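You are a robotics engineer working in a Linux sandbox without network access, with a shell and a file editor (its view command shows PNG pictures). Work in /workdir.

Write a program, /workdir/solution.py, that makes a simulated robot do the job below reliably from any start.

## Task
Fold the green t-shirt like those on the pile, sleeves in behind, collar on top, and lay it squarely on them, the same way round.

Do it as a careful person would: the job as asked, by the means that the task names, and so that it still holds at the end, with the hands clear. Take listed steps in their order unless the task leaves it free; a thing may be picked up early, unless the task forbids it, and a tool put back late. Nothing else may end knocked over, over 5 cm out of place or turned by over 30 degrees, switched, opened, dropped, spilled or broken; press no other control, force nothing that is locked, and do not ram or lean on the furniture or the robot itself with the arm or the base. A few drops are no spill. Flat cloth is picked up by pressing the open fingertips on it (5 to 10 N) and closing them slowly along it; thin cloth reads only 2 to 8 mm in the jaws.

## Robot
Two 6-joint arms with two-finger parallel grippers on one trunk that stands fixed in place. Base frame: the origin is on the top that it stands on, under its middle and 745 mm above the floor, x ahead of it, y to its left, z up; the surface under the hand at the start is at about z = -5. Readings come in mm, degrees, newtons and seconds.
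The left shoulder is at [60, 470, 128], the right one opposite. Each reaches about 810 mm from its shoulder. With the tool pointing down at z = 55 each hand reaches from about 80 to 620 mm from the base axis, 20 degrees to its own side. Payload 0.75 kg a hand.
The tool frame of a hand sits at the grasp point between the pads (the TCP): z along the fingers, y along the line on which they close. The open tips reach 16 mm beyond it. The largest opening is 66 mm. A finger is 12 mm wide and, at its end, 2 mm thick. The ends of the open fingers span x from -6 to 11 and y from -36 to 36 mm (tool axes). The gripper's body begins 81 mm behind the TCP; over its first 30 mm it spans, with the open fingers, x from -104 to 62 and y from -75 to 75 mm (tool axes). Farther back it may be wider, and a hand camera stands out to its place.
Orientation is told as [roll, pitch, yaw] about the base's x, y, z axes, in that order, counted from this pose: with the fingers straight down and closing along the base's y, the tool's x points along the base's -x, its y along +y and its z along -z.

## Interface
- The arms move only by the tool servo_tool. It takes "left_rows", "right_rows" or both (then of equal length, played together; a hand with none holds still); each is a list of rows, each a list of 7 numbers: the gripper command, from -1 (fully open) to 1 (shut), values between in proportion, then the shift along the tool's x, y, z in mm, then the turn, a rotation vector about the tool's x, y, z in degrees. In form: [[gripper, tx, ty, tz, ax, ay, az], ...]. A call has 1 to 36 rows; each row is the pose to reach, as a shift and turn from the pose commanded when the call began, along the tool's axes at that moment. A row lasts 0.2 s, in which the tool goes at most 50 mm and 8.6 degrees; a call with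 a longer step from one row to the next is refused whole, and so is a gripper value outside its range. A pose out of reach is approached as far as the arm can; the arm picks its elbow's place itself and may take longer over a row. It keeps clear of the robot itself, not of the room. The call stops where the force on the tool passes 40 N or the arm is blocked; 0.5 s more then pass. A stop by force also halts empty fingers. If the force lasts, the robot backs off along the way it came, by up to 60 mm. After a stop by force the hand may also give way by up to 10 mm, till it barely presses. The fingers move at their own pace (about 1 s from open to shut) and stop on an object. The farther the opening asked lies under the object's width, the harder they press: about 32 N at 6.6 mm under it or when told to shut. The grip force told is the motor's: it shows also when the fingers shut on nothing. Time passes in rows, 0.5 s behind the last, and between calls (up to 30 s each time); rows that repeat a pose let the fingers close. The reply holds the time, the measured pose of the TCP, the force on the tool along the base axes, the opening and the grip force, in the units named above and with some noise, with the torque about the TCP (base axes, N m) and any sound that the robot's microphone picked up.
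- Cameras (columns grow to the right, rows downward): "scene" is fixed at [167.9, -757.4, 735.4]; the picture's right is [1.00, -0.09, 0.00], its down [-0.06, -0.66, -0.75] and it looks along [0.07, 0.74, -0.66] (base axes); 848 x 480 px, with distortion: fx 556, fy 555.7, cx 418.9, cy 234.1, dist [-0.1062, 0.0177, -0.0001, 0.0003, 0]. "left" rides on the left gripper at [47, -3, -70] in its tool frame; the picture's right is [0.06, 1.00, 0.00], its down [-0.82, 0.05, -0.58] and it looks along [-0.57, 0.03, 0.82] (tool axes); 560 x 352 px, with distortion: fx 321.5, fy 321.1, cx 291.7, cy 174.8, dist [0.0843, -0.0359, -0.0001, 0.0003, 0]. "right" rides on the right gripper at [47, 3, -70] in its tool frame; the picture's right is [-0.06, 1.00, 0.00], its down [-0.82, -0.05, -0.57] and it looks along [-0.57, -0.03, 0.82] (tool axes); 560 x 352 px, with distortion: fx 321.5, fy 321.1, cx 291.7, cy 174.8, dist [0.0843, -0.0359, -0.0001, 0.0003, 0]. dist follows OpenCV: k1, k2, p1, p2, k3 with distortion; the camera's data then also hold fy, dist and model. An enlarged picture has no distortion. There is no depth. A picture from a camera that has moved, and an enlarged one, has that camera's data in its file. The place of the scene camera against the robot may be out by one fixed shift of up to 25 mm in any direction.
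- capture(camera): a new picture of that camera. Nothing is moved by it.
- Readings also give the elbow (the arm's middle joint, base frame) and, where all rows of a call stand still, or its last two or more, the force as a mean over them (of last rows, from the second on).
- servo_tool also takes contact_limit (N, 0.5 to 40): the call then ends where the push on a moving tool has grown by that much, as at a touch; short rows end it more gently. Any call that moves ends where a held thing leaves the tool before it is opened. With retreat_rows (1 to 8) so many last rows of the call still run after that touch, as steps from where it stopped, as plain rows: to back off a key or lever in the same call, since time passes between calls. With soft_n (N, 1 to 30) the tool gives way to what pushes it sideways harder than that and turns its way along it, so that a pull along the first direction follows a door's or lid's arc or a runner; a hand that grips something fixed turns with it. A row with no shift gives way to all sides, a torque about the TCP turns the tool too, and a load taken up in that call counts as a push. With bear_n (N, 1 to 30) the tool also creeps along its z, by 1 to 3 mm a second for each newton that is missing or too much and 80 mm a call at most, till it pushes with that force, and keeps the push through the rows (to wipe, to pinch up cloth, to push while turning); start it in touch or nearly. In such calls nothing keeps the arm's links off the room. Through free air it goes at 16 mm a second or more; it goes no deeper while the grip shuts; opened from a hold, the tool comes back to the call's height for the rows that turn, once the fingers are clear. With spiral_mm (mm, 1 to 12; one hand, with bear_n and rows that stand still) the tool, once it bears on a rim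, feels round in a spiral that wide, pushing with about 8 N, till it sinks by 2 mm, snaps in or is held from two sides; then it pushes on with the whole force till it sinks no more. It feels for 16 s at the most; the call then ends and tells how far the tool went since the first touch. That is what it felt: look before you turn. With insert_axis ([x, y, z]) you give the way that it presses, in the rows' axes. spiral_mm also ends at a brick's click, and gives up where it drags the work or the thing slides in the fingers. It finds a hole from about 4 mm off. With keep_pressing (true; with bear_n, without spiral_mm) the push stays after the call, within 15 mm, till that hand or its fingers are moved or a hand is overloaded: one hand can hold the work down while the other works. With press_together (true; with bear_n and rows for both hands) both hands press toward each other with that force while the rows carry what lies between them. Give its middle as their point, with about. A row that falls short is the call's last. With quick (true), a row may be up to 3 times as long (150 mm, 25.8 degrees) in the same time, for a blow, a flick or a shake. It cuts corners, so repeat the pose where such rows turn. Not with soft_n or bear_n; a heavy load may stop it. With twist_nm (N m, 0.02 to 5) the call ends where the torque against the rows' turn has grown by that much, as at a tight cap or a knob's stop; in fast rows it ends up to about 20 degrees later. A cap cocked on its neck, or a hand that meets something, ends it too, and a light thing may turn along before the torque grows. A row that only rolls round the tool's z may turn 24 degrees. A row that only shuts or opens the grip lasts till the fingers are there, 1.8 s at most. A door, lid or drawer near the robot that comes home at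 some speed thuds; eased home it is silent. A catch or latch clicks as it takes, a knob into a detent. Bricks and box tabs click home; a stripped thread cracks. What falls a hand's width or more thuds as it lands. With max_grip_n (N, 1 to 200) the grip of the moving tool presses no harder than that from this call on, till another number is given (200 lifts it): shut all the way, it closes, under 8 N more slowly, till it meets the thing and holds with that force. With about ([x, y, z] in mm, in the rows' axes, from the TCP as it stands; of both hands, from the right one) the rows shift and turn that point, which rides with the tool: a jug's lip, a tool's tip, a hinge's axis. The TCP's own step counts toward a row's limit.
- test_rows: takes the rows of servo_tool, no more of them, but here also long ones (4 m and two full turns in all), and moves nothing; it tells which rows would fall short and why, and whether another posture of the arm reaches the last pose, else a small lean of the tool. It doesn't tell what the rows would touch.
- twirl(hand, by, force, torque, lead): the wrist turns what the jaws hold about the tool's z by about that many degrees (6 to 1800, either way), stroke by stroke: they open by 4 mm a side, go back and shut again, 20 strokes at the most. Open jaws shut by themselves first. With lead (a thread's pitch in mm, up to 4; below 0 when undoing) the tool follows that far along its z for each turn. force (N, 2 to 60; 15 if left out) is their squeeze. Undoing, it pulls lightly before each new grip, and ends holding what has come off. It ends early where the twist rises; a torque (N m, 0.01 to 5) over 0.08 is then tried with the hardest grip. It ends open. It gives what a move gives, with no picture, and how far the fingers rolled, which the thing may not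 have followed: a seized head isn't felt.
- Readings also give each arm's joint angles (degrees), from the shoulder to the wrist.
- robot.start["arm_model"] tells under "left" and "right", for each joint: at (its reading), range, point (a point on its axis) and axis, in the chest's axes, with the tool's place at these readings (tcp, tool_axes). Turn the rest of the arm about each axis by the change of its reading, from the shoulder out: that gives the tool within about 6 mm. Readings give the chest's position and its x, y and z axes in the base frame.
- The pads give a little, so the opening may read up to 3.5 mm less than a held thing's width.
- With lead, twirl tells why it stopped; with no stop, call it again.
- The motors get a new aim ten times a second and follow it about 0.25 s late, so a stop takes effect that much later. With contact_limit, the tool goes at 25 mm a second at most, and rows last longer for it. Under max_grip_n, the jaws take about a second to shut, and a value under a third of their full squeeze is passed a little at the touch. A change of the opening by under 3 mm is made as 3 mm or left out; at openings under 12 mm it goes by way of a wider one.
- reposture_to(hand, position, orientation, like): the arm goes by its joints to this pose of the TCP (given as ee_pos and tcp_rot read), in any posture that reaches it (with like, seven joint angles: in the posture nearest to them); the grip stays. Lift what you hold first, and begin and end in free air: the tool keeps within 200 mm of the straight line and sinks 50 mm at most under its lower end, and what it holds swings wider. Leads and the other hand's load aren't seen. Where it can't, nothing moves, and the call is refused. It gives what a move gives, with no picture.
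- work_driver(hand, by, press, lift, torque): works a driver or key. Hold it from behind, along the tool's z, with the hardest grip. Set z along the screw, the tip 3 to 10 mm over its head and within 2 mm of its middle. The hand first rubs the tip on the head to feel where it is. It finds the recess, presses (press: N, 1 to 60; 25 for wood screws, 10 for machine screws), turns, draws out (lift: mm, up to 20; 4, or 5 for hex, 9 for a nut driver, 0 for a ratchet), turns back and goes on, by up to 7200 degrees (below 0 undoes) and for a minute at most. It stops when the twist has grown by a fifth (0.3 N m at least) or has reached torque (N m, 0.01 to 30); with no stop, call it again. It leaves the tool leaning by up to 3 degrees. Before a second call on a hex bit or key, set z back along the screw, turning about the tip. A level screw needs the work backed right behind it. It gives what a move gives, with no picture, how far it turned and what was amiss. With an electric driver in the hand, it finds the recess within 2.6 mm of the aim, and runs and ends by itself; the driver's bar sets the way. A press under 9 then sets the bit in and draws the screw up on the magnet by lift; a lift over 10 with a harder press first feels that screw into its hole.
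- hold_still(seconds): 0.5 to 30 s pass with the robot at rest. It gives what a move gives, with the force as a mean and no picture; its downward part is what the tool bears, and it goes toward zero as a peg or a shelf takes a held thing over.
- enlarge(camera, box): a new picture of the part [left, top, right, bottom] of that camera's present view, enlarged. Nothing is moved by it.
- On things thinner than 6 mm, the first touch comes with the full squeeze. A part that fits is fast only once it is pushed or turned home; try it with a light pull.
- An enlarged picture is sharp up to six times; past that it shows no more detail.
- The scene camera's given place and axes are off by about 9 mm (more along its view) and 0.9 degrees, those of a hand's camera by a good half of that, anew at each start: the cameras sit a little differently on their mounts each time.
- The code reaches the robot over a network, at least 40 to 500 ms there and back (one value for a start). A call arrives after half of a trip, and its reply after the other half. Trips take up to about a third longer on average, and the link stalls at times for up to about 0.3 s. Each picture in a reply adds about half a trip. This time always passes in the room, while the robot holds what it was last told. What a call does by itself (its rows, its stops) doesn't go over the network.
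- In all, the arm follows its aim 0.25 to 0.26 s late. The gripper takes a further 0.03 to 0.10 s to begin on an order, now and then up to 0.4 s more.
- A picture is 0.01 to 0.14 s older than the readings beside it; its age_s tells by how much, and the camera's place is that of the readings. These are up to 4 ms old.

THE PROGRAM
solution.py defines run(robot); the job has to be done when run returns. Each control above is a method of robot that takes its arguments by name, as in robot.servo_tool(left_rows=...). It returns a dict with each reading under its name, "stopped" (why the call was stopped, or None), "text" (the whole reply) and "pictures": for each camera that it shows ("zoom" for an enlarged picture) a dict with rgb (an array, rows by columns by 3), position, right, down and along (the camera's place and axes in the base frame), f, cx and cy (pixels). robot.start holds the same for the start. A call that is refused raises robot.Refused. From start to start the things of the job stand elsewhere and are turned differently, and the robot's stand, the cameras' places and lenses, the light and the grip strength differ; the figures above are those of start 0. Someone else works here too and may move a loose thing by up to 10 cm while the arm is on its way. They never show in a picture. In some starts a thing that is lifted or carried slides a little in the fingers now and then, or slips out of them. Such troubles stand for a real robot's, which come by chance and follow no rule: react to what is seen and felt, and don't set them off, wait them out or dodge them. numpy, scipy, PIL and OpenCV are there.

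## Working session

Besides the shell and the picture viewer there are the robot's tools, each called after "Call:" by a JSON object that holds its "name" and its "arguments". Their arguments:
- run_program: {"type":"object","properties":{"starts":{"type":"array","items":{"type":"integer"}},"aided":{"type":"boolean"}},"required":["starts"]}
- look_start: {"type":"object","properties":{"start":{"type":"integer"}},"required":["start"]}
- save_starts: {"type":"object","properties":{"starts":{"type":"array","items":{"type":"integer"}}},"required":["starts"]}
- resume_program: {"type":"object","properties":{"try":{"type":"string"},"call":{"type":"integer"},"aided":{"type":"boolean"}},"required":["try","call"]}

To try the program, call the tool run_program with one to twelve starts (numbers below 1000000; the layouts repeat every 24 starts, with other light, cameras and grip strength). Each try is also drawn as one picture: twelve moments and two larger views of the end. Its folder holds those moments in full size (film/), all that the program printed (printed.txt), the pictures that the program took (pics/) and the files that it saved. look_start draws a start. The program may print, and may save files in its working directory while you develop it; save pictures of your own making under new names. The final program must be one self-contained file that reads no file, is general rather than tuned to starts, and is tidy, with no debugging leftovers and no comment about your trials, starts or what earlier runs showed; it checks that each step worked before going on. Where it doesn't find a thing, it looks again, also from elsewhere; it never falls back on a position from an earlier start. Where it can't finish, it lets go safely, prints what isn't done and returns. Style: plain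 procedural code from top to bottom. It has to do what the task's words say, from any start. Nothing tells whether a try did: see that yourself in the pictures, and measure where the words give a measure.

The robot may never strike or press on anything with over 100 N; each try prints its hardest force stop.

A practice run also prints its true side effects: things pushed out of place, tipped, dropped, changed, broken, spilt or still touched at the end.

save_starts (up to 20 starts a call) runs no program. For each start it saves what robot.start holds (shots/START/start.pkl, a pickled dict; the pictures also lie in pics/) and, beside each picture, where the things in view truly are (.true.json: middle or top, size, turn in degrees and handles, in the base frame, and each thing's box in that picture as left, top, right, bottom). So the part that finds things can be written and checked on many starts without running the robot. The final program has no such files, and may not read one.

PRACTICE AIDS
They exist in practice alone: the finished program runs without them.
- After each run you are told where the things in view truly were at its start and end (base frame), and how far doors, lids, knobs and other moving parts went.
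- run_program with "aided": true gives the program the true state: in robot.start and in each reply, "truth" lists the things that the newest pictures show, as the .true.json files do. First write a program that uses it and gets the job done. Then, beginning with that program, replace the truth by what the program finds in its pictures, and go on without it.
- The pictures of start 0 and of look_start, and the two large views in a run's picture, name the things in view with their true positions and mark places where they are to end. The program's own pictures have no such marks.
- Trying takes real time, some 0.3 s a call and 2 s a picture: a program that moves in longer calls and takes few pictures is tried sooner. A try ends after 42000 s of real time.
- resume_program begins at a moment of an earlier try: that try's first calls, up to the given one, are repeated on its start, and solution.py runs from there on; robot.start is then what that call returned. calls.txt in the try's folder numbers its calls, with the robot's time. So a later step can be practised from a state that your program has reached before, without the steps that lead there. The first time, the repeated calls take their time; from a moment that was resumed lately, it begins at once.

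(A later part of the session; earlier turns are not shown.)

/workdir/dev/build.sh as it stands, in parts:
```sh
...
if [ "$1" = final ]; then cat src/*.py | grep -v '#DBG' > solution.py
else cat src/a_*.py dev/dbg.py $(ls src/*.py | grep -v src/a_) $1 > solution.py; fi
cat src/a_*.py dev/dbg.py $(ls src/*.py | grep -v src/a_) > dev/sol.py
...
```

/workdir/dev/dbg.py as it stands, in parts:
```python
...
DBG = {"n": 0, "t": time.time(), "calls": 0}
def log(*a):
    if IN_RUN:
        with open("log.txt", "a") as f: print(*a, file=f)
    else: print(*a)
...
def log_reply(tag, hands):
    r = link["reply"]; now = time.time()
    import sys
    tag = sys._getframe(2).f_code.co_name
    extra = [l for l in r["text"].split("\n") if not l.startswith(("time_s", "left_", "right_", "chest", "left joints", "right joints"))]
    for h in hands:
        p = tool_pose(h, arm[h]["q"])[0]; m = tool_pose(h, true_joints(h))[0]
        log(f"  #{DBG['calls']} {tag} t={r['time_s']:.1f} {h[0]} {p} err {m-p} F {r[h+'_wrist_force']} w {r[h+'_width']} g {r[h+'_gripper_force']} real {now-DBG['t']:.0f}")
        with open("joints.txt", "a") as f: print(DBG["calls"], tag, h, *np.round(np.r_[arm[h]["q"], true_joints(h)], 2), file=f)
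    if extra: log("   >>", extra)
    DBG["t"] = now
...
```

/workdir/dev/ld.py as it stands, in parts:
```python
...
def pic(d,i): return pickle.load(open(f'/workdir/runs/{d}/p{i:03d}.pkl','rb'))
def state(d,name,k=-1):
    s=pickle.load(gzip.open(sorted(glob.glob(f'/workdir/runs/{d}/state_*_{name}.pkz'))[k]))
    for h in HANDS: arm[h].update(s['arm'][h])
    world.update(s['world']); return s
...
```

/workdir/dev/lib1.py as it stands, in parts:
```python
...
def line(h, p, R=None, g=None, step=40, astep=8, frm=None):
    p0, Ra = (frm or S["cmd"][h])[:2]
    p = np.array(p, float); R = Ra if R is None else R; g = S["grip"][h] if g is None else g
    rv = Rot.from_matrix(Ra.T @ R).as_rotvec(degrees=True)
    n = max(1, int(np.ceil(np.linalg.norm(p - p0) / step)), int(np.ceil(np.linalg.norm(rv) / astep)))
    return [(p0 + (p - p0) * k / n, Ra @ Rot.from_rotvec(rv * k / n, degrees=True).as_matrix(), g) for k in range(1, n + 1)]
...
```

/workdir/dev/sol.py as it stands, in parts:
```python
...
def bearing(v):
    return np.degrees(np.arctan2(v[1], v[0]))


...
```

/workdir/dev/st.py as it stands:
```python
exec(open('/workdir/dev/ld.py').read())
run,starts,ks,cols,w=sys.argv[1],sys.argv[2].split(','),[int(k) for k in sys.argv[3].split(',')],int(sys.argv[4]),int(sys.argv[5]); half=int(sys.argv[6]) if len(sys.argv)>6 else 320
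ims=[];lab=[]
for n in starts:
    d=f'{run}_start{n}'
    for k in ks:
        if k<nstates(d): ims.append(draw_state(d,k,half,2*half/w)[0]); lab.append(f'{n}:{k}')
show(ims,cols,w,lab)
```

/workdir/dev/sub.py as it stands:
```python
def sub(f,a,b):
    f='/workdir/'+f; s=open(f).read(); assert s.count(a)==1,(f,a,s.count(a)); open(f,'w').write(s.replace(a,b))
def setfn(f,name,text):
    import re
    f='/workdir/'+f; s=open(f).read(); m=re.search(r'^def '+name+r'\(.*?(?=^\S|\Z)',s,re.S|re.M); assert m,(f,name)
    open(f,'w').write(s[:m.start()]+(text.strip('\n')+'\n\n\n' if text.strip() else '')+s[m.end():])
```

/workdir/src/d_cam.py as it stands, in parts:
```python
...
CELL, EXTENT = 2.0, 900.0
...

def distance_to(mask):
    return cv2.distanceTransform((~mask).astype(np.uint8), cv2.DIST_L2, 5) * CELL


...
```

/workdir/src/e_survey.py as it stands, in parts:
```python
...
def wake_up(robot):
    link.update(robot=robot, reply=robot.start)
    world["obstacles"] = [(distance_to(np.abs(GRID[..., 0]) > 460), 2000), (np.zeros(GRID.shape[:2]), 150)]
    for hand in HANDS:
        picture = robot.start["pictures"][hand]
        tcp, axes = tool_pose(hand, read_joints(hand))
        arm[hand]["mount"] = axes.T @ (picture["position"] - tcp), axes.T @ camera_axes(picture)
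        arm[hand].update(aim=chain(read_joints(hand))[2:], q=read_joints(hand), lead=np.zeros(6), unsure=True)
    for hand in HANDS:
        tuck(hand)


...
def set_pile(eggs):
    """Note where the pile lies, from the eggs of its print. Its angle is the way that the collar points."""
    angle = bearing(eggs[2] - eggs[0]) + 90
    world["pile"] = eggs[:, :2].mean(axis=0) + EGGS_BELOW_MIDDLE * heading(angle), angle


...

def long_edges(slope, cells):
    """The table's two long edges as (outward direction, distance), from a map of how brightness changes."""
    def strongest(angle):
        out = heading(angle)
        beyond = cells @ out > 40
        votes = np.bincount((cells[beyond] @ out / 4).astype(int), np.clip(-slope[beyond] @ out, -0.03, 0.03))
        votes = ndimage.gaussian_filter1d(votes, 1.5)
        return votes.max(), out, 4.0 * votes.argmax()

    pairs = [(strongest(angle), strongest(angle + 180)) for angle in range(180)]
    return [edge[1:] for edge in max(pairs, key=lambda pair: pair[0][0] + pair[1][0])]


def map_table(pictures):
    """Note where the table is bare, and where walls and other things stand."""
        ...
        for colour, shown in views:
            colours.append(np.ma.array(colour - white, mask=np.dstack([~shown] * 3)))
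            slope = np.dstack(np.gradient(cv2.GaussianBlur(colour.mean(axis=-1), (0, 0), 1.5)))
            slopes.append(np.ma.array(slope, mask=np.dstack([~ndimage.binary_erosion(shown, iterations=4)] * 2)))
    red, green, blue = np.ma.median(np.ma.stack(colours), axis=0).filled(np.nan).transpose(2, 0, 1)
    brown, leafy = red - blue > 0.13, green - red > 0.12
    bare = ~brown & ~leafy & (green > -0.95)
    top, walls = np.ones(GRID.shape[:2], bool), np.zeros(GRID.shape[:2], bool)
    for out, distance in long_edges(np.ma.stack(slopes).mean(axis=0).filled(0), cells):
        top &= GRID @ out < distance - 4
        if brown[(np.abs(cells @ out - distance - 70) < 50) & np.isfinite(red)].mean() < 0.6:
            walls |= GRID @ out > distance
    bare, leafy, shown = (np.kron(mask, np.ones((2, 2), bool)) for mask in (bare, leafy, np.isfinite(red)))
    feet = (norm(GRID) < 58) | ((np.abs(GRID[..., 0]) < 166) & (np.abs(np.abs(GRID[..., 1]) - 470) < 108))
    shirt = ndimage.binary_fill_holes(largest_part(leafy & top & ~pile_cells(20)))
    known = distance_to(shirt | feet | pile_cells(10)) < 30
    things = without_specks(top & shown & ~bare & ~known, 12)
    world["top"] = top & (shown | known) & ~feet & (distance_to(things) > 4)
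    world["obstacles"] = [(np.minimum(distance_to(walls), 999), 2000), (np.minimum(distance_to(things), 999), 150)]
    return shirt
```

View /workdir/v/m.png

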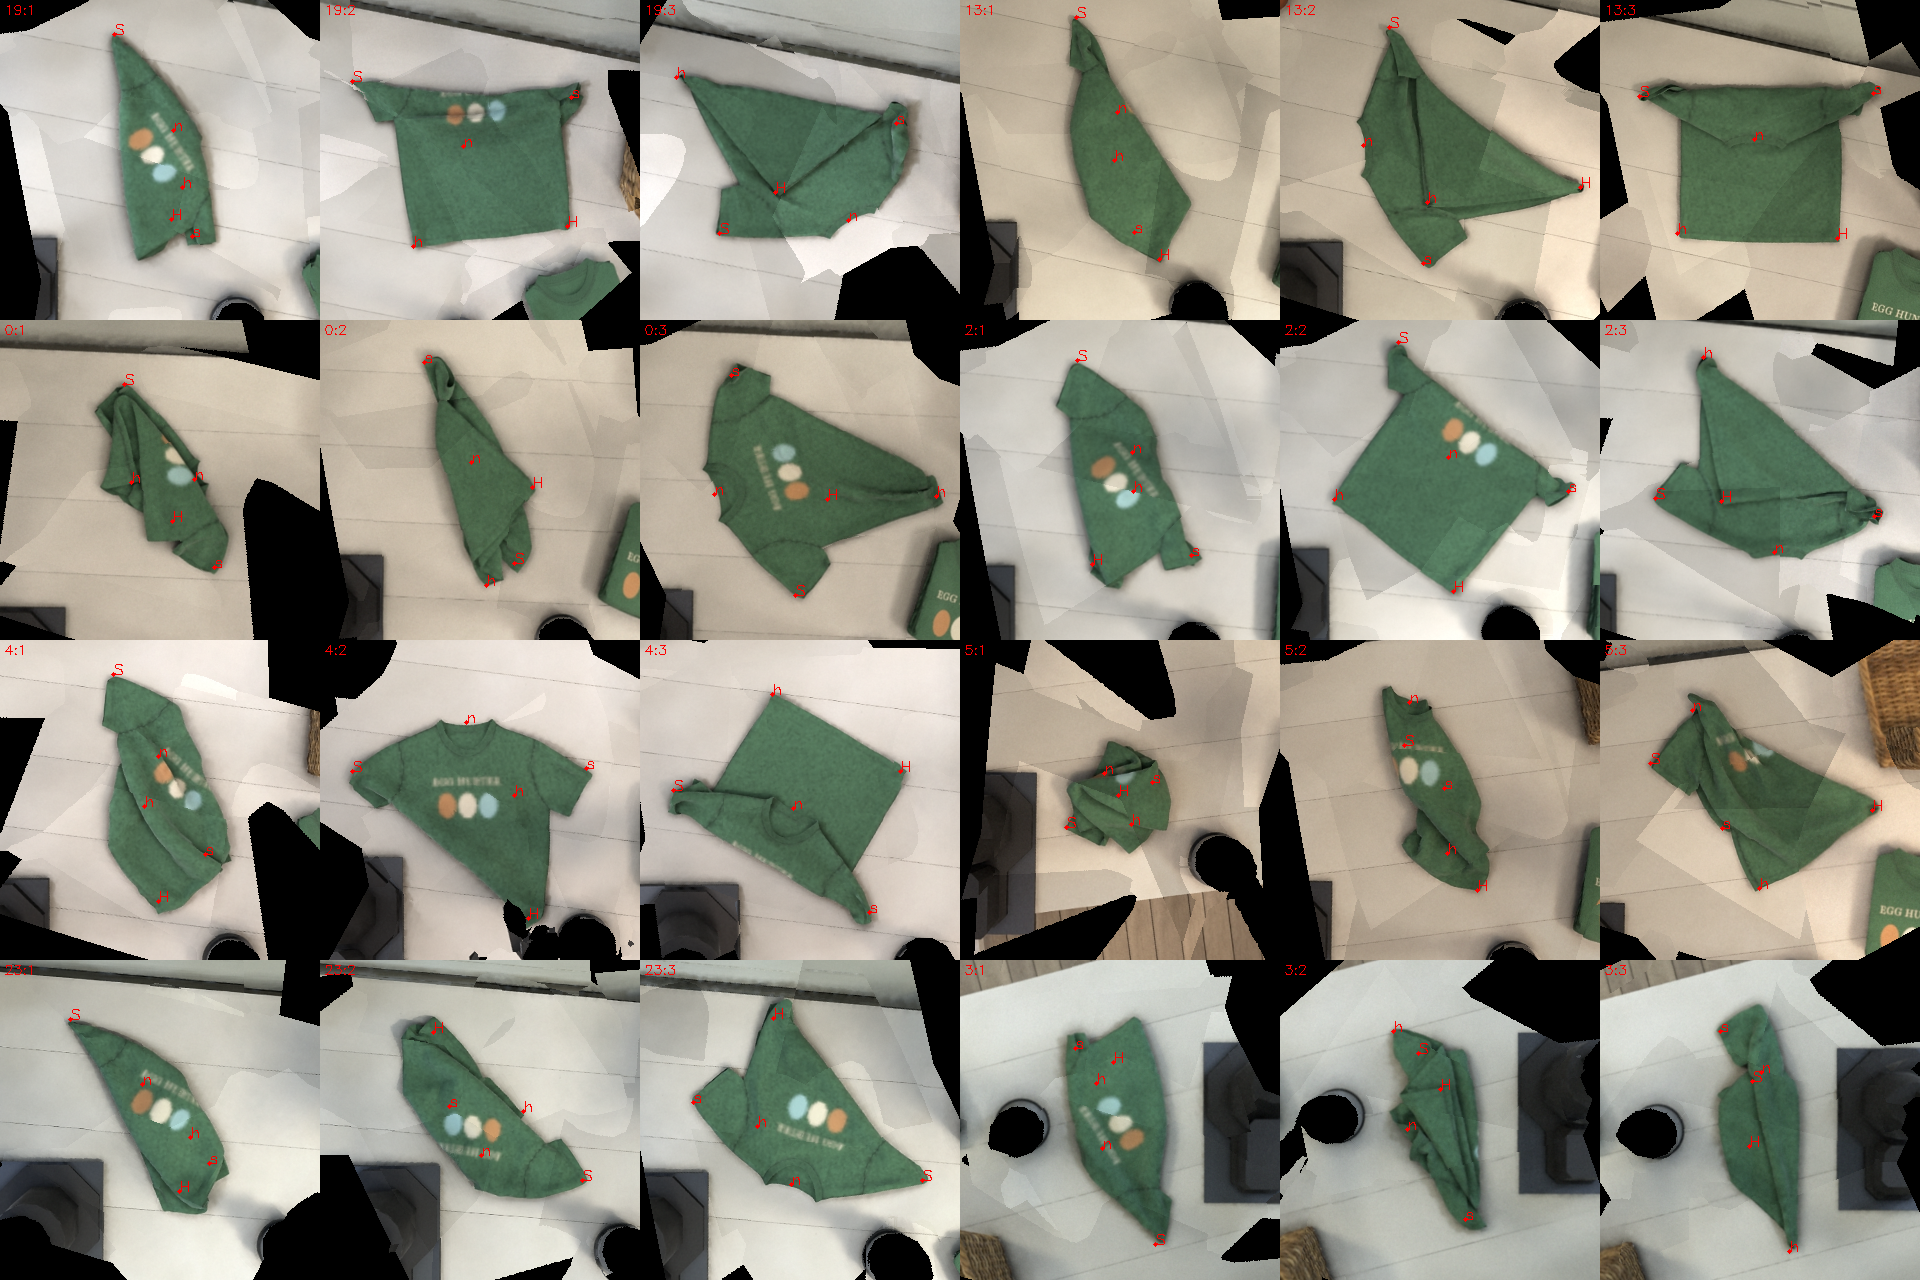

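```bash
cd /workdir; for s in 12 21 5 16; do echo == $s; grep -B1 ">>" runs/011_start$s/log.txt | cut -c1-260; grep PLAN runs/011_start$s/log.txt | cut -c1-100; done; grep -h ">>" runs/011_start{3,23,19,13,0,2,4}/log.txt | cut -c1-200; grep -h " 4.7\] err" runs/011_*/log.txt | awk '{print}' | sed -E 's/.*t=[0-9.]+ //' | cut -c1-110 | head -40; grep -E "^pile|^calib" runs/011_start9/log.txt | cut -c1-250
```

```text
== 12
  #101 play t=182.5 r [-450.1 -320.1   85.8] err [0. 0. 0.] F [1.9, 1.3, 0.5] w 2.0 g 33.1 real 93
   >> ['stops so far: 1, the hardest at 66 N', 'stopped in row 14 (right hand): the force on the tool passed its limit at 66 N (the readings are from after the stop); the commanded pose is now the measured one']
  #102 play t=183.9 r [-450.1 -320.1   85.8] err [ 11.2  13.2 -20. ] F [10.5, 3.4, -13.6] w 62.8 g 0.0 real 29
   >> ['stops so far: 1, the hardest at 66 N']
  #103 play t=185.0 r [-426.7 -311.   142.3] err [-2.2 -2.6  4.4] F [-1.0, 1.2, -3.5] w 65.7 g 0.0 real 1
   >> ['stops so far: 1, the hardest at 66 N']
  #104 go_to t=185.9 r [-428.9 -313.6  146.7] err [ 0.6  0.9 -0.4] F [0.8, -1.0, 1.2] w 65.7 g 0.0 real 1
   >> ['stops so far: 1, the hardest at 66 N']
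  #105 go_to t=188.3 r [   6.9 -323.5  264.4] err [ 0.9 -1.3  2.4] F [-0.8, 2.0, 3.5] w 65.7 g 0.0 real 2
   >> ['stops so far: 1, the hardest at 66 N']
--
  #106 go_to t=191.0 r [ 136.3 -159.7  428.8] err [ 0.6 -2.6 -0.8] F [-3.0, -2.8, -6.7] w 65.7 g 0.1 real 2
   >> ['stops so far: 1, the hardest at 66 N']
  #108 go_to t=195.1 r [-306.5 -112.3  368.8] err [ 0.9 -2.3 -1. ] F [5.9, -8.2, -7.5] w 65.7 g 0.0 real 4
   >> ['stops so far: 1, the hardest at 66 N']
  #110 go_to t=197.9 r [-267.9 -260.4  349. ] err [1.9 0.9 0. ] F [-3.2, 2.8, 4.1] w 65.7 g 0.0 real 3
   >> ['stops so far: 1, the hardest at 66 N']
  #112 go_to t=200.7 r [-355.5 -237.8  428.8] err [-0.4 -0.6 -0.3] F [7.1, -6.5, -8.9] w 65.7 g 0.0 real 3
   >> ['stops so far: 1, the hardest at 66 N']
  #114 go_to t=203.5 r [-426.7 -336.6  378.7] err [-1.2 -4.3 -1.1] F [9.1, -4.3, -8.3] w 65.7 g 0.1 real 3
   >> ['stops so far: 1, the hardest at 66 N']
--
  #116 go_to t=205.8 r [-441.7 -304.6  308.8] err [0. 0. 0.] F [3.2, -0.4, -2.2] w 39.8 g 0.0 real 3
   >> ['stops so far: 2, the hardest at 66 N', 'stopped in row 6 (right hand): the force on the tool passed its limit at 44 N (the readings are from after the stop); the commanded pose is now the measured one']
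  #117 play t=206.7 r [-441.7 -304.6  308.8] err [ 8.3 -4.5 -0.5] F [26.5, -8.2, -7.6] w 61.6 g 0.0 real 1
   >> ['stops so far: 2, the hardest at 66 N']
  #118 go_to t=207.7 r [-433.4 -309.1  308.3] err [ 1.5 -0.2  0.6] F [4.1, -0.9, 3.6] w 64.1 g 0.1 real 1
   >> ['stops so far: 2, the hardest at 66 N']
  #119 go_to t=210.2 r [   6.9 -323.5  264.4] err [ 0.9  1.1 -0.2] F [-3.1, 1.7, 3.3] w 65.7 g 0.0 real 2
   >> ['stops so far: 2, the hardest at 66 N']
--
  #120 go_to t=213.1 r [-233.  -179.   428.8] err [0.3 1.9 3.3] F [2.8, -4.3, -6.8] w 65.7 g 0.0 real 2
   >> ['stops so far: 2, the hardest at 66 N']
  #122 go_to t=215.8 r [-307.8 -139.8  378.7] err [0.2 0.3 1.5] F [6.8, -7.0, -8.2] w 65.7 g 0.0 real 3
   >> ['stops so far: 2, the hardest at 66 N']
  #124 go_to t=219.0 r [-425.5 -358.6  348.9] err [-3.9 -1.3 -4.6] F [-9.0, 3.1, 5.0] w 65.7 g 0.1 real 3
   >> ['stops so far: 2, the hardest at 66 N']
  #126 go_to t=221.7 r [-371.1 -273.6  428.8] err [-0.3  0.1 -0. ] F [6.8, -5.8, -9.8] w 65.7 g 0.1 real 3
   >> ['stops so far: 2, the hardest at 66 N']
--
  #128 go_to t=224.8 r [-432.3 -254.2  234.6] err [0. 0. 0.] F [3.8, -1.2, -1.0] w 39.8 g 0.0 real 3
   >> ['stops so far: 3, the hardest at 66 N', 'stopped in row 9 (right hand): the force on the tool passed its limit at 40 N (the readings are from after the stop); the commanded pose is now the measured one']
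  #129 play t=225.7 r [-432.3 -254.2  234.6] err [-0.9 -0.2  0. ] F [-4.2, 3.1, 0.5] w 65.7 g 0.0 real 1
   >> ['stops so far: 3, the hardest at 66 N']
  #130 go_to t=226.6 r [-433.2 -254.4  234.6] err [0.3 1.3 0.6] F [-1.4, 0.7, 2.6] w 65.7 g 0.1 real 1
   >> ['stops so far: 3, the hardest at 66 N']
  #131 go_to t=229.1 r [   6.9 -323.5  264.4] err [ 2.2  0.2 -1.2] F [-3.2, 1.4, 2.3] w 65.7 g 0.0 real 2
   >> ['stops so far: 3, the hardest at 66 N']
--
  #132 go_to t=232.3 r [-233.2 -178.2  428.8] err [-0.8  1.1  0.9] F [3.9, -3.6, -6.1] w 65.7 g 0.1 real 2
   >> ['stops so far: 3, the hardest at 66 N']
  #134 go_to t=235.0 r [-308.3 -140.3  378.7] err [ 0.7  0.9 -3.1] F [6.0, -7.4, -8.2] w 65.7 g 0.1 real 3
   >> ['stops so far: 3, the hardest at 66 N']
  #136 go_to t=238.1 r [-424.3 -359.3  348.9] err [-2.3  3.2 -6. ] F [-6.4, 2.2, 3.3] w 65.7 g 0.1 real 3
   >> ['stops so far: 3, the hardest at 66 N']
  #138 go_to t=240.8 r [-370.7 -274.2  428.8] err [ 0.6  6.9 -0.3] F [7.8, -4.5, -9.0] w 65.7 g 0.1 real 3
   >> ['stops so far: 3, the hardest at 66 N']
PLAN {'right': array([[ 119. , -259.9,    0. ,  109.4,   -0. ,   -0. ],
PLAN {'right': array([[-452.2, -324.7,    0. ,  229. ,    0. ,   -0. ],
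PLAN {'right': array([[-452.2, -324.6,    0. ,  229.3,    0. ,   -0. ],
== 21
  #96 carry_out t=168.5 l [ 61.1 310.1  10.3] err [0. 0. 0.] F [-2.0, -1.2, 6.0] w 21.2 g 0.1 real 33
   >> ['stops so far: 1, the hardest at 52 N', 'stopped in row 6 (left hand): the force on the tool passed its limit at 52 N (the readings are from after the stop); the commanded pose is now the measured one']
  #97 play t=169.9 l [ 61.1 310.1  10.3] err [ 2.2 -0.  -0.4] F [0.4, -0.5, 2.5] w 65.8 g 0.0 real 39
   >> ['stops so far: 1, the hardest at 52 N']
  #98 play t=171.0 l [ 62.  305.1  79.8] err [ 0.8  0.2 -0.3] F [-0.4, 1.6, -3.3] w 66.0 g 0.0 real 29
   >> ['stops so far: 1, the hardest at 52 N']
  #99 go_to t=171.9 l [ 62.8 305.3  79.5] err [0.3 0.  0.8] F [1.4, 2.3, 0.1] w 66.0 g 0.0 real 3
   >> ['stops so far: 1, the hardest at 52 N']
  #100 go_to t=173.6 l [ 66.4 318.1 263.7] err [ 0.8 -0.7  2.1] F [2.0, 0.5, -3.8] w 66.0 g 0.1 real 1
   >> ['stops so far: 1, the hardest at 52 N']
--
  #101 go_to t=176.3 l [122.3 226.  400. ] err [-1.6  0.3 -0.1] F [-1.5, 1.0, -4.8] w 66.0 g 0.1 real 2
   >> ['stops so far: 1, the hardest at 52 N']
  #102 go_to t=178.7 l [143.6 214.1 426.8] err [-1.6 -0.3  0.1] F [-2.8, 2.3, -5.1] w 66.0 g 0.1 real 3
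   >> ['stops so far: 1, the hardest at 52 N']
  #104 go_to t=181.7 l [ 39.6 253.5 386.9] err [1.  0.1 1.2] F [1.2, -1.0, 4.1] w 66.0 g 0.1 real 3
   >> ['stops so far: 1, the hardest at 52 N']
  #106 go_to t=184.4 l [ 86.7 156.2 347.1] err [ 1.   0.4 -0. ] F [-0.4, 3.0, -5.3] w 66.0 g 0.1 real 3
   >> ['stops so far: 1, the hardest at 52 N']
--
  #108 go_to t=188.4 l [ 50.8 306.3  76.3] err [ 0.7  1.  -0.7] F [0.8, -3.1, -0.5] w 40.0 g 0.1 real 4
   >> ['stops so far: 1, the hardest at 52 N']
  #109 carry_out t=190.1 l [ 49.1 304.9  10.9] err [0. 0. 0.] F [-1.7, 2.0, 6.2] w 20.3 g 0.6 real 32
   >> ['stops so far: 2, the hardest at 52 N', 'stopped in row 6 (left hand): the force on the tool passed its limit at 49 N (the readings are from after the stop); the commanded pose is now the measured one']
  #110 play t=191.5 l [ 49.1 304.9  10.9] err [ 2.2  0.2 -0.3] F [0.5, 0.6, 7.3] w 65.3 g 0.0 real 46
   >> ['stops so far: 2, the hardest at 52 N']
  #111 play t=192.6 l [ 50.4 300.   80.5] err [ 2.1 -0.3 -1.9] F [-0.7, 0.7, -2.8] w 65.7 g 0.0 real 30
   >> ['stops so far: 2, the hardest at 52 N']
  #112 go_to t=193.5 l [ 52.5 299.7  78.6] err [ 0.9 -1.2  1.6] F [0.2, 0.8, 1.8] w 65.7 g 0.1 real 8
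   >> ['stops so far: 2, the hardest at 52 N']
  #113 go_to t=195.2 l [ 59.3 318.  263.7] err [0.5 1.1 0.7] F [1.4, 1.0, -4.2] w 65.7 g 0.1 real 1
   >> ['stops so far: 2, the hardest at 52 N']
--
  #114 go_to t=197.9 l [118.9 225.2 400. ] err [ 0.7  0.9 -1.9] F [-2.3, 2.2, -6.1] w 65.7 g 0.0 real 2
   >> ['stops so far: 2, the hardest at 52 N']
  #115 go_to t=200.2 l [141.6 213.6 426.8] err [ 0.8  0.5 -0.9] F [-2.6, 1.7, -6.7] w 65.7 g 0.0 real 2
   >> ['stops so far: 2, the hardest at 52 N']
  #117 go_to t=203.2 l [ 35.3 252.5 386.9] err [1.9 2.2 1.7] F [1.7, -1.2, 4.6] w 65.7 g 0.0 real 4
   >> ['stops so far: 2, the hardest at 52 N']
  #119 go_to t=205.9 l [ 82.6 155.2 347.1] err [ 1.8  3.  -2.9] F [-1.4, 3.9, -4.7] w 65.7 g 0.0 real 3
   >> ['stops so far: 2, the hardest at 52 N']
--
  #121 go_to t=209.7 l [ 37.9 302.6  76.3] err [ 1.2  0.4 -0.1] F [0.4, -5.1, 0.2] w 39.6 g 0.1 real 4
   >> ['stops so far: 2, the hardest at 52 N']
  #122 carry_out t=211.5 l [ 35.7 301.5  10.7] err [0. 0. 0.] F [-1.5, 0.7, 5.7] w 20.9 g 0.4 real 22
   >> ['stops so far: 3, the hardest at 52 N', 'stopped in row 6 (left hand): the force on the tool passed its limit at 49 N (the readings are from after the stop); the commanded pose is now the measured one']
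  #123 play t=212.9 l [ 35.7 301.5  10.7] err [ 1.4 -0.6  0.2] F [1.5, -2.4, 3.7] w 65.8 g 0.1 real 44
   >> ['stops so far: 3, the hardest at 52 N']
  #124 play t=214.0 l [ 37.4 296.6  80.2] err [ 2.   0.4 -0.5] F [-1.6, 1.0, -3.3] w 66.0 g 0.1 real 36
   >> ['stops so far: 3, the hardest at 52 N']
  #125 go_to t=214.9 l [ 39.4 297.   79.7] err [ 0.3 -1.4  1.4] F [-0.4, 0.4, 0.7] w 66.0 g 0.0 real 7
   >> ['stops so far: 3, the hardest at 52 N']
  #126 go_to t=216.6 l [ 51.3 318.2 263.7] err [-0.2  0.7 -0.7] F [0.7, 0.7, -3.8] w 66.0 g 0.0 real 1
   >> ['stops so far: 3, the hardest at 52 N']
--
  #127 go_to t=219.3 l [113.7 224.3 399.9] err [-0.3  0.2 -1.4] F [-2.3, 1.9, -4.9] w 66.0 g 0.0 real 2
   >> ['stops so far: 3, the hardest at 52 N']
  #128 go_to t=221.6 l [137.5 212.7 426.8] err [ 0.2  0.7 -1.3] F [-1.7, 1.7, -6.2] w 66.0 g 0.0 real 2
   >> ['stops so far: 3, the hardest at 52 N']
  #130 go_to t=224.6 l [ 31.8 251.6 386.9] err [0.4 3.6 1.7] F [2.2, -1.9, 4.9] w 66.0 g 0.0 real 3
   >> ['stops so far: 3, the hardest at 52 N']
  #132 go_to t=227.3 l [ 79.1 154.6 347.1] err [2.9 2.2 1. ] F [-1.5, 3.4, -4.7] w 66.0 g 0.1 real 3
   >> ['stops so far: 3, the hardest at 52 N']
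PLAN {'left': array([[ 62.6, 317.2,   1.4,  10. ,  -1.7,   9.8],
PLAN {'left': array([[ 49.6, 311.4,   1.4,  13.8,  -2.4,   9.7],
PLAN {'left': array([[ 36.4, 307.6,   1.4,  16.9,  -2.9,   9.6],
== 5
  #103 carry_out t=167.7 l [ 82.2 283.6  13.2] err [0. 0. 0.] F [-2.5, 0.6, 6.4] w 9.3 g 1.3 real 41
   >> ['stops so far: 1, the hardest at 40 N', 'stopped in row 6 (left hand): the force on the tool passed its limit at 40 N (the readings are from after the stop); the commanded pose is now the measured one']
  #104 play t=169.8 l [ 82.2 283.6  13.2] err [ 1.9 -0.3  0. ] F [-0.7, 0.1, 3.6] w 65.2 g 0.0 real 59
   >> ['stops so far: 1, the hardest at 40 N']
  #105 play t=170.8 l [ 82.3 284.6  83.2] err [ 2.4  1.6 -1.7] F [-1.2, 0.6, -2.9] w 65.5 g 0.1 real 24
   >> ['stops so far: 1, the hardest at 40 N']
  #106 go_to t=171.6 l [ 84.7 286.2  81.5] err [-0.1  1.   0.3] F [-0.1, 0.7, -0.2] w 65.5 g 0.0 real 9
   >> ['stops so far: 1, the hardest at 40 N']
  #107 go_to t=173.2 l [ 80.2 315.8 264.9] err [-0.8  0.3  1. ] F [-0.5, -0.1, -4.0] w 65.5 g 0.0 real 1
   >> ['stops so far: 1, the hardest at 40 N']
--
  #108 go_to t=175.8 l [152.5 207.7 406. ] err [-0.8  1.3 -0.8] F [-2.8, 2.1, -5.3] w 65.5 g 0.0 real 2
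   >> ['stops so far: 1, the hardest at 40 N']
  #109 go_to t=177.9 l [179.5 194.6 431.8] err [ 0.5  2.1 -0.8] F [-2.5, 1.3, -5.6] w 65.5 g 0.0 real 2
   >> ['stops so far: 1, the hardest at 40 N']
  #111 go_to t=180.3 l [ 76.6 231.9 391.8] err [1.1 3.8 2. ] F [0.8, -1.2, 4.1] w 65.5 g 0.0 real 2
   >> ['stops so far: 1, the hardest at 40 N']
  #113 go_to t=182.8 l [123.4 134.9 352. ] err [-2.3 -1.9  0. ] F [-1.5, 3.7, -3.2] w 65.5 g 0.0 real 3
   >> ['stops so far: 1, the hardest at 40 N']
--
  #115 go_to t=185.8 l [199.8 153.5 175.3] err [ 0.7 -1.2  0.3] F [-0.8, -0.8, 3.4] w 40.4 g 0.0 real 3
   >> ['stops so far: 1, the hardest at 40 N']
  #116 go_to t=188.0 l [220.1 206.7  80.3] err [ 0.5 -0.9  0.8] F [-1.1, -1.4, 3.0] w 40.4 g 0.0 real 2
   >> ['stops so far: 1, the hardest at 40 N']
  #117 carry_out t=190.3 l [220.1 206.7   5.3] err [ 3.5 -2.5  8.4] F [-1.3, 1.5, 22.6] w 3.3 g 19.9 real 46
   >> ['stops so far: 1, the hardest at 40 N']
  #118 play t=196.3 l [554.2 246.3  20. ] err [-1.2 -0.2 -0.2] F [-7.2, 1.3, 0.8] w 3.1 g 20.3 real 155
   >> ['stops so far: 1, the hardest at 40 N']
  #119 carry_out t=198.5 l [554.2 246.3  90. ] err [ 0.4  0.3 -9.3] F [-0.5, -0.4, -3.9] w 24.1 g 0.0 real 54
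   >> ['stops so far: 1, the hardest at 40 N']
  #120 go_to t=200.7 l [208.4 425.6 264.6] err [1.9 1.3 2.6] F [2.1, -0.8, 3.6] w 66.0 g 0.1 real 12
   >> ['stops so far: 1, the hardest at 40 N']
--
  #121 go_to t=203.1 l [310.8 310.9 384.6] err [-0.5  1.2 -0. ] F [-2.2, 2.5, -6.4] w 66.0 g 0.0 real 2
   >> ['stops so far: 1, the hardest at 40 N']
  #122 go_to t=205.5 l [373.5 180.2 431.8] err [-0.3  1.  -0.9] F [-7.4, 4.5, -9.0] w 66.0 g 0.0 real 2
   >> ['stops so far: 1, the hardest at 40 N']
  #123 go_to t=207.6 l [379.  152.3 431.8] err [-0.6 -0.1 -0.5] F [-6.9, 5.5, -8.9] w 66.0 g 0.1 real 2
   >> ['stops so far: 1, the hardest at 40 N']
  #125 go_to t=210.2 l [281.6 182.2 391.9] err [ 0.6 -0.8 -1.9] F [4.1, -1.8, 3.7] w 66.0 g 0.0 real 3
   >> ['stops so far: 1, the hardest at 40 N']
  #127 go_to t=212.8 l [481.9 153.3 345.9] err [-1.1  0.1  0.6] F [-8.1, 6.0, -7.0] w 66.0 g 0.0 real 3
   >> ['stops so far: 1, the hardest at 40 N']
  #129 go_to t=215.1 l [519.5 268.3 404.5] err [ 2.1  0.4 -4.7] F [7.0, -1.5, 5.1] w 66.0 g 0.0 real 2
   >> ['stops so far: 1, the hardest at 40 N']
  #131 go_to t=218.6 l [100.6  65.1 391.8] err [-1.3 -0.7  0.1] F [1.5, -6.3, 5.3] w 66.0 g 0.0 real 3
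   >> ['stops so far: 1, the hardest at 40 N']
--
  #133 go_to t=221.7 l [334.9  60.6 261. ] err [ 1.2 -1.8  2.6] F [-3.9, 6.2, -4.7] w 40.0 g 0.0 real 4
   >> ['stops so far: 1, the hardest at 40 N']
  #134 go_to t=223.8 l [529.5 214.7 101.5] err [ 2.9  0.9 -1.1] F [-7.0, 4.1, -0.7] w 40.0 g 0.0 real 2
   >> ['stops so far: 1, the hardest at 40 N']
  #135 go_to t=225.0 l [545.3 242.7  80.3] err [ 2.5  1.  -1.7] F [-9.1, 4.2, -1.3] w 40.0 g 0.0 real 1
   >> ['stops so far: 1, the hardest at 40 N']
  #136 go_to t=227.4 r [175.4  76.3  80.3] err [1.5 4.2 1.6] F [-2.8, -11.8, -0.3] w 40.0 g 0.1 real 2
   >> ['stops so far: 1, the hardest at 40 N']
--
  #137 carry_out t=233.9 r [175.4  76.3   5.3] err [ 4.1  6.8 10.5] F [-0.1, 1.5, 12.3] w 4.0 g 4.9 real 167
   >> ['stops so far: 1, the hardest at 40 N']
--
  #138 play t=238.7 r [ 374.6 -139.6   22.2] err [-1.5  4.7  3.5] F [0.2, 0.9, 1.7] w 2.8 g 2.8 real 119
   >> ['stops so far: 1, the hardest at 40 N']
--
  #139 carry_out t=240.7 r [ 374.6 -139.6   92.2] err [ 1.1  4.4 -4.7] F [-0.6, -0.1, -3.0] w 23.8 g 0.1 real 42
   >> ['stops so far: 1, the hardest at 40 N']
  #140 go_to t=243.1 l [199.1 401.5 264.7] err [ 2.6  1.9 -1.5] F [1.7, -0.6, 3.8] w 66.0 g 0.0 real 5
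   >> ['stops so far: 1, the hardest at 40 N']
  #141 go_to t=245.2 r [ 167.  -356.9  262.6] err [ 1.2 -0.   1.5] F [1.3, 1.4, 1.5] w 66.0 g 0.0 real 2
   >> ['stops so far: 1, the hardest at 40 N']
--
  #142 go_to t=248.2 l [378.4 133.7 417.9] err [-1.1  1.   0.7] F [-5.7, 7.6, -8.9] w 66.0 g 0.0 real 2
   >> ['stops so far: 1, the hardest at 40 N']
  #144 go_to t=250.6 l [349.7 130.  391.9] err [ 0.7 -1.2 -3.5] F [4.0, -4.6, 5.5] w 66.0 g 0.0 real 3
   >> ['stops so far: 1, the hardest at 40 N']
  #146 go_to t=253.7 l [428.  138.7 381.3] err [-0.4 -1.4  0.1] F [-5.5, 5.5, -6.5] w 66.0 g 0.0 real 3
   >> ['stops so far: 1, the hardest at 40 N']
  #147 go_to t=256.5 l [503.  170.3 357.5] err [-0.7 -0.6 -1.3] F [-8.8, 5.0, -7.8] w 66.0 g 0.0 real 2
   >> ['stops so far: 1, the hardest at 40 N']
  #148 go_to t=258.7 l [515.6 178.7 352. ] err [ 0.5 -0.  -0.4] F [-9.3, 5.4, -8.1] w 66.0 g 0.1 real 2
   >> ['stops so far: 1, the hardest at 40 N']
  #150 go_to t=261.3 l [495.3 331.8 431.8] err [ 3.6  3.1 -4.4] F [5.8, -2.4, 4.4] w 66.0 g 0.0 real 3
   >> ['stops so far: 1, the hardest at 40 N']
  #152 go_to t=263.7 l [213.8 452.6 264.5] err [3.5 1.  1.5] F [2.2, 1.9, 2.9] w 66.0 g 0.0 real 3
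   >> ['stops so far: 1, the hardest at 40 N']
  #153 go_to t=266.3 r [ 273.  -137.1  381.3] err [0.  2.5 1. ] F [-0.8, -4.5, -4.9] w 66.0 g 0.0 real 2
   >> ['stops so far: 1, the hardest at 40 N']
  #154 go_to t=268.2 r [ 272.7 -109.3  389.9] err [-0.   2.2  1.9] F [-1.9, -5.3, -4.3] w 66.0 g 0.1 real 1
   >> ['stops so far: 1, the hardest at 40 N']
PLAN {'left': array([[ 86.3, 293.6,   0. ,  16.8,  -0. ,   0. ],
PLAN {'left': array([[222.4, 207.8,   0. , -65.4,   0. ,   0. ],
PLAN {'left': array([[547.7, 243.4,   0. , -72.3,   0. ,   0. ],
== 16
  #97 carry_out t=158.9 l [  0.3 265.6  21.2] err [0. 0. 0.] F [-0.8, 0.0, 3.0] w 34.6 g 1.0 real 39
   >> ['stops so far: 1, the hardest at 40 N', 'stopped in row 6 (left hand): the force on the tool passed its limit at 40 N (the readings are from after the stop); the commanded pose is now the measured one']
  #98 play t=159.7 l [  0.3 265.6  21.2] err [-0.1  0.4 -0.4] F [0.0, -3.1, 2.1] w 65.6 g 0.2 real 27
   >> ['stops so far: 1, the hardest at 40 N']
  #99 play t=160.7 l [  0.5 266.9  91.2] err [-1.5  0.2 -0.7] F [-0.4, 1.0, -3.0] w 65.9 g 0.0 real 29
   >> ['stops so far: 1, the hardest at 40 N']
  #100 go_to t=161.6 l [ -1.  267.1  90.5] err [ 0.8 -0.6  0.8] F [0.8, -0.9, 0.2] w 65.9 g 0.1 real 11
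   >> ['stops so far: 1, the hardest at 40 N']
  #101 go_to t=163.2 l [ 15.7 321.6 265. ] err [-0.5  1.8 -1.6] F [-1.0, 0.3, -4.2] w 65.9 g 0.1 real 1
   >> ['stops so far: 1, the hardest at 40 N']
--
  #102 go_to t=166.2 l [104.3 182.  435.8] err [-0.2  0.7  0.6] F [-0.4, 2.9, -4.8] w 65.9 g 0.1 real 3
   >> ['stops so far: 1, the hardest at 40 N']
  #104 go_to t=168.8 l [  6.9 203.3 395.9] err [-1.4  0.2  0.9] F [-0.5, -2.9, 4.8] w 65.9 g 0.0 real 3
   >> ['stops so far: 1, the hardest at 40 N']
  #106 go_to t=171.3 l [ 53.6 105.4 356.1] err [-1.1 -0.9 -0.5] F [1.4, 4.9, -6.0] w 65.9 g 0.0 real 2
   >> ['stops so far: 1, the hardest at 40 N']
--
  #108 go_to t=173.5 l [148.  194.1  84.6] err [-2.1 -0.8 -1.1] F [-0.4, -1.8, 3.2] w 39.7 g 0.0 real 3
   >> ['stops so far: 1, the hardest at 40 N']
  #109 carry_out t=175.9 l [148.  194.1   9.6] err [ -1.7 -10.   10.2] F [-4.1, -0.2, 22.9] w 3.2 g 33.4 real 60
   >> ['stops so far: 1, the hardest at 40 N']
  #110 play t=181.9 l [447.9 395.9  20.6] err [ 0.1 -1.2  3.8] F [-5.6, 2.2, 10.0] w 3.2 g 33.2 real 174
   >> ['stops so far: 1, the hardest at 40 N']
  #111 carry_out t=183.5 l [447.9 395.9  90.6] err [ 0.1  1.5 -3.4] F [-1.3, 1.8, -2.9] w 24.0 g 0.1 real 44
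   >> ['stops so far: 1, the hardest at 40 N']
  #112 go_to t=185.9 l [193.3 391.3 264.8] err [-0.7 -0.   0.2] F [-1.7, -0.4, -3.5] w 65.6 g 0.2 real 8
   >> ['stops so far: 1, the hardest at 40 N']
--
  #113 go_to t=188.6 l [323.6 236.2 435.8] err [ 0.4  0.8 -0.4] F [-3.6, 5.4, -8.1] w 65.6 g 0.0 real 2
   >> ['stops so far: 1, the hardest at 40 N']
  #115 go_to t=191.1 l [262.2 283.4 395.9] err [-0.2 -0.1  2. ] F [1.3, -1.5, 4.9] w 65.6 g 0.1 real 2
   >> ['stops so far: 1, the hardest at 40 N']
  #117 go_to t=193.8 l [402.6 345.7 356.1] err [-1.8 -1.4 -0.2] F [-4.4, 1.5, -4.3] w 65.6 g 0.1 real 3
   >> ['stops so far: 1, the hardest at 40 N']
  #119 go_to t=196.4 l [422.6 454.3 435.8] err [-0.9 -1.6 -1. ] F [-5.0, 0.3, -6.7] w 65.6 g 0.0 real 3
   >> ['stops so far: 1, the hardest at 40 N']
  #121 go_to t=199.9 l [159.8  64.6 395.9] err [ 0.4 -2.2  1. ] F [0.2, -1.9, 3.4] w 65.6 g 0.0 real 3
   >> ['stops so far: 1, the hardest at 40 N']
  #123 go_to t=202.4 l [248.9  31.6 356.1] err [ 0.7 -0.8 -1.3] F [-3.7, 9.9, -6.9] w 65.6 g 0.1 real 3
   >> ['stops so far: 1, the hardest at 40 N']
--
  #125 go_to t=206.4 l [406.5 380.6 173.7] err [ 0.7  2.2 -2. ] F [5.2, 0.7, 0.6] w 39.4 g 0.1 real 5
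   >> ['stops so far: 1, the hardest at 40 N']
  #126 go_to t=208.2 l [456.9 408.6  88.2] err [-1.1  1.9 -2.4] F [0.5, -1.2, 1.6] w 39.4 g 0.0 real 2
   >> ['stops so far: 1, the hardest at 40 N']
  #127 go_to t=210.6 r [195.1  76.3  84.6] err [7.  1.8 4.5] F [-3.3, -11.2, -1.8] w 40.0 g 0.2 real 2
   >> ['stops so far: 1, the hardest at 40 N']
--
  #128 carry_out t=217.2 r [195.1  76.3   9.6] err [7.8 3.7 9.9] F [-1.3, -0.5, 9.5] w 3.8 g 10.4 real 174
   >> ['stops so far: 1, the hardest at 40 N']
--
  #129 play t=220.7 r [474.5 -12.  309.2] err [ 1.9  4.  -6.6] F [5.2, 10.5, 2.2] w 3.5 g 8.5 real 90
   >> ['stops so far: 1, the hardest at 40 N']
--
  #130 play t=221.9 r [386.2 -63.  210.2] err [ 1.   2.1 -2.8] F [2.3, 6.2, -1.9] w 3.5 g 9.0 real 28
   >> ['stops so far: 1, the hardest at 40 N']
--
  #131 play t=223.2 r [ 299.1 -114.8  115.2] err [ 2.2 -0.4 -0.2] F [-0.1, 5.5, -2.8] w 3.5 g 9.0 real 27
   >> ['stops so far: 1, the hardest at 40 N']
--
  #132 play t=224.5 r [ 214.1 -167.1   21.4] err [7.  2.3 9.2] F [5.3, 4.2, 7.2] w 3.5 g 9.5 real 37
   >> ['stops so far: 1, the hardest at 40 N']
--
  #133 carry_out t=225.9 r [ 214.1 -167.1   91.4] err [2.6 1.  1.4] F [0.2, -0.4, -3.3] w 23.7 g 0.0 real 41
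   >> ['stops so far: 1, the hardest at 40 N']
  #134 go_to t=227.5 l [  7.1 324.5 265. ] err [0.2 1.1 2.2] F [0.3, 0.6, -4.1] w 65.9 g 0.1 real 20
   >> ['stops so far: 1, the hardest at 40 N']
  #135 go_to t=229.5 r [  81.  -316.2  262.4] err [-0.5  1.7  2.3] F [2.3, -0.2, -3.1] w 65.9 g 0.0 real 2
   >> ['stops so far: 1, the hardest at 40 N']
--
  #136 go_to t=232.7 l [326.2 105.  435.8] err [ 2.7  0.3 -1. ] F [-6.4, 6.3, -9.2] w 65.9 g 0.0 real 2
   >> ['stops so far: 1, the hardest at 40 N']
  #138 go_to t=235.4 l [149.4 108.9 395.9] err [ 1.  -1.6  0. ] F [1.6, -4.2, 5.3] w 65.9 g 0.1 real 3
   >> ['stops so far: 1, the hardest at 40 N']
  #140 go_to t=238.1 l [ 35.2  86.3 356. ] err [ 0.7 -0.8  0.1] F [-0.2, 6.1, -4.6] w 65.9 g 0.1 real 3
   >> ['stops so far: 1, the hardest at 40 N']
  #142 go_to t=240.9 l [ 33.9 228.6 435.8] err [-0.6  1.2  0.6] F [0.4, -2.4, 5.1] w 65.9 g 0.1 real 3
   >> ['stops so far: 1, the hardest at 40 N']
PLAN {'left': array([[   3.5,  278. ,    0. ,  -68.5,    0. ,    0. ],
PLAN {'left': array([[ 149.3,  192. ,    0. , -147.8,    0. ,   -0. ],
PLAN {'left': array([[461.6, 401.6,   5.7,  34. ,  22.4, -33.2],
r [ 121.4 -259.     4.7] err [ 2.6 10.1  9.7] F [-0.8, -1.9, 27.9] w 2.2 g 32.8 real 60
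l [126.7 147.1   4.7] err [-3.3 -3.2  5. ] F [-1.3, 1.4, 12.6] w 4.0 g 33.2 real 72
l [554.2 238.5   4.7] err [ 0.2 -2.3  1.2] F [1.7, -0.9, 7.1] w 2.9 g 33.2 real 111
r [106.5  77.9   4.7] err [0.6 1.7 5.2] F [0.2, -2.2, 7.5] w 3.1 g 8.0 real 111
l [574.  259.5   4.7] err [-0.8 -1.2  1.3] F [-4.6, 1.2, 4.7] w 2.9 g 33.4 real 182
calib ['l', 'l', 'l', 'l', 'l', 'l', 'l', 'l', 'l', 'l', 'r', 'r', 'r', 'r', 'r', 'r', 'r', 'r', 'r', 'r'] [0.2 0.5 0.3 0.2 0.2 0.1 0.2 0.3 0.5 0.2 0.4 0.5 0.6 0.6 0.6 0.2 0.3 0.6 0.5 0.5] [  -0.     0.5    0.3    0.    -0.1   -1.    -0.7    0.5    0
pile (array([ 164.7, -206.8]), np.float64(2.730105401416722)) -2.677229649140699 {'name': 'folded green t-shirt', 'centre': [165.0, -208.0, 29.0], 'size': [189.0, 229.0, 21.0], 'yaw': -88.0, 'tilt': 0, 'foot_top_z': [18.0, 39.0]}
```

```bash
cd /workdir && cat > /tmp/t.py <<'E'
exec(open('/workdir/dev/sub.py').read())
sub('dev/dbg.py','"chest", "left joints"','"chest", "stops so far", "left joints"')
setfn('src/d_cam.py','distance_to','''def distance_to(mask):
    return np.minimum(cv2.distanceTransform((~mask).astype(np.uint8), cv2.DIST_L2, 5), EXTENT) * CELL
''')
setfn('src/e_survey.py','long_edges','''def long_edges(cells, brown, plain, slope):
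    """The table's free edge, where the floor begins, and the edge opposite: outward direction and distances."""
    change = np.dstack(np.gradient(ndimage.gaussian_filter(brown.astype(float) - plain, 1.5)))
    border = ndimage.binary_dilation(brown, iterations=3) & ndimage.binary_dilation(plain, iterations=3)
    lines = []
    for out in map(heading, np.arange(0, 360, 0.5)):
        votes = np.bincount(np.maximum(cells[border] @ out / 4, 0).astype(int), change[border] @ out)[1:]
        lines += [(votes.max(), 4.0 * votes.argmax() + 4, out)] if len(votes) else []
    _, front, out = max(lines, key=lambda line: line[0])
    usable = ~ndimage.binary_dilation(brown, iterations=8) & np.isfinite(slope[..., 0])
    lines = []
    for back in map(heading, bearing(-out) + np.arange(-2, 2.1, 0.5)):
        band = (cells[usable] @ back / 4).astype(int)
        bands = np.arange(25, band.max())
        steps = np.array(ndimage.median(-slope[usable] @ back, band, bands))
        steps *= np.minimum(np.bincount(np.maximum(band, 0))[bands] / 100, 1) ** 2
        first = np.argmax(steps > min(0.012, 0.6 * steps.max()))
        lines.append((steps[first:first + 5].max(), 4.0 * (bands[first] + steps[first:first + 5].argmax()), back))
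    return [(front, out), max(lines, key=lambda line: line[0])[1:]]
''')
sub('src/e_survey.py','for out, distance in long_edges(np.ma.stack(slopes).mean(axis=0).filled(0), cells):','''edges = long_edges(cells, brown, bare, np.ma.stack(slopes).mean(axis=0).filled(np.nan))
    log("edges", edges, edges[0][0] + edges[1][0]); DBG["e"] = cells, brown, np.ma.stack(slopes).mean(axis=0).filled(np.nan), edges  #DBG
    for distance, out in edges:''')
sub('src/e_survey.py','[(np.minimum(distance_to(walls), 999), 2000), (np.minimum(distance_to(things), 999), 150)]','[(distance_to(walls), 2000), (distance_to(things), 150)]')
E
python3 /tmp/t.py; dev/build.sh dev/e5.py; cat > dev/t_map.py <<'E'
exec(open('/workdir/dev/ld.py').read())
sol.log=lambda *a:None
for d in sorted(glob.glob('runs/'+sys.argv[1]+'_start*')):
    d=d[5:]
    try: s=state(d,'*',0)
    except IndexError: state(d.replace('011','010'),'survey'); s=state(d.replace('011','010'),'survey')
    P=[pic(d,i) for i in s['around']] if 'around' in s and d[:3]=='010' else [pic(d,i) for i in range(1,15)]
    if 'eggs' in s: set_pile(s['eggs'])
    m=map_table(P)
    cells,brown,slope,edges=sol.DBG['e']; back=edges[1][1]
    usable = ~ndimage.binary_dilation(brown, iterations=8) & np.isfinite(slope[..., 0]); band=(cells[usable]@back/4).astype(int); k=int(edges[1][0]/4)
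    st=np.array(ndimage.median(-slope[usable] @ back, band, np.arange(25,k+2)))*1000
    print(d,edges[0][0],edges[1][0],'depth',edges[0][0]+edges[1][0],round(bearing(back),1),'before',st[:-8].max().round(1),'peak',st[-3:].max().round(1),'shirt',m.sum()*4)
E
python3 dev/t_map.py '01[01]'
```

```text
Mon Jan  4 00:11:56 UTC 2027
010_start0 80.0 668.0 depth 748.0 -3.0 before 6.5 peak 111.0 shirt 31424
010_start12 264.0 480.0 depth 744.0 -171.0 before 4.7 peak 144.4 shirt 32576
010_start13 116.0 628.0 depth 744.0 -12.0 before 4.4 peak 92.6 shirt 30880
010_start15 268.0 480.0 depth 748.0 -166.0 before 3.7 peak 164.9 shirt 30992
010_start16 168.0 584.0 depth 752.0 8.5 before 5.8 peak 173.8 shirt 30256
010_start18 292.0 448.0 depth 740.0 -169.5 before 4.7 peak 149.9 shirt 30112
010_start19 120.0 628.0 depth 748.0 -11.0 before 6.1 peak 114.9 shirt 32656
010_start21 124.0 636.0 depth 760.0 -0.0 before 5.7 peak 150.5 shirt 30352
010_start23 264.0 488.0 depth 752.0 -5.0 before 5.2 peak 186.2 shirt 32384
010_start3 288.0 460.0 depth 748.0 -164.0 before 6.8 peak 185.0 shirt 31632
010_start5 64.0 688.0 depth 752.0 8.5 before 4.0 peak 132.0 shirt 30064
010_start9 112.0 636.0 depth 748.0 6.0 before 7.1 peak 162.3 shirt 31248
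011_start0 80.0 672.0 depth 752.0 -2.5 before 3.8 peak 111.3 shirt 31184
011_start12 264.0 480.0 depth 744.0 -171.0 before 4.8 peak 153.0 shirt 32464
011_start13 116.0 628.0 depth 744.0 -12.0 before 5.1 peak 89.7 shirt 30624
011_start16 168.0 580.0 depth 748.0 8.0 before 5.6 peak 168.5 shirt 30080
011_start19 120.0 628.0 depth 748.0 -11.0 before 5.3 peak 114.8 shirt 32592
011_start2 108.0 644.0 depth 752.0 -6.0 before 4.3 peak 86.5 shirt 31600
011_start21 120.0 628.0 depth 748.0 -1.0 before 6.3 peak 132.0 shirt 30576
011_start23 260.0 488.0 depth 748.0 -5.5 before 4.3 peak 180.6 shirt 32464
011_start3 288.0 460.0 depth 748.0 -164.5 before 6.7 peak 188.3 shirt 31952
011_start4 96.0 656.0 depth 752.0 -7.5 before 2.4 peak 117.1 shirt 30016
011_start5 64.0 688.0 depth 752.0 8.0 before 3.9 peak 110.5 shirt 29952
011_start9 112.0 636.0 depth 748.0 6.0 before 6.2 peak 148.5 shirt 47900
```

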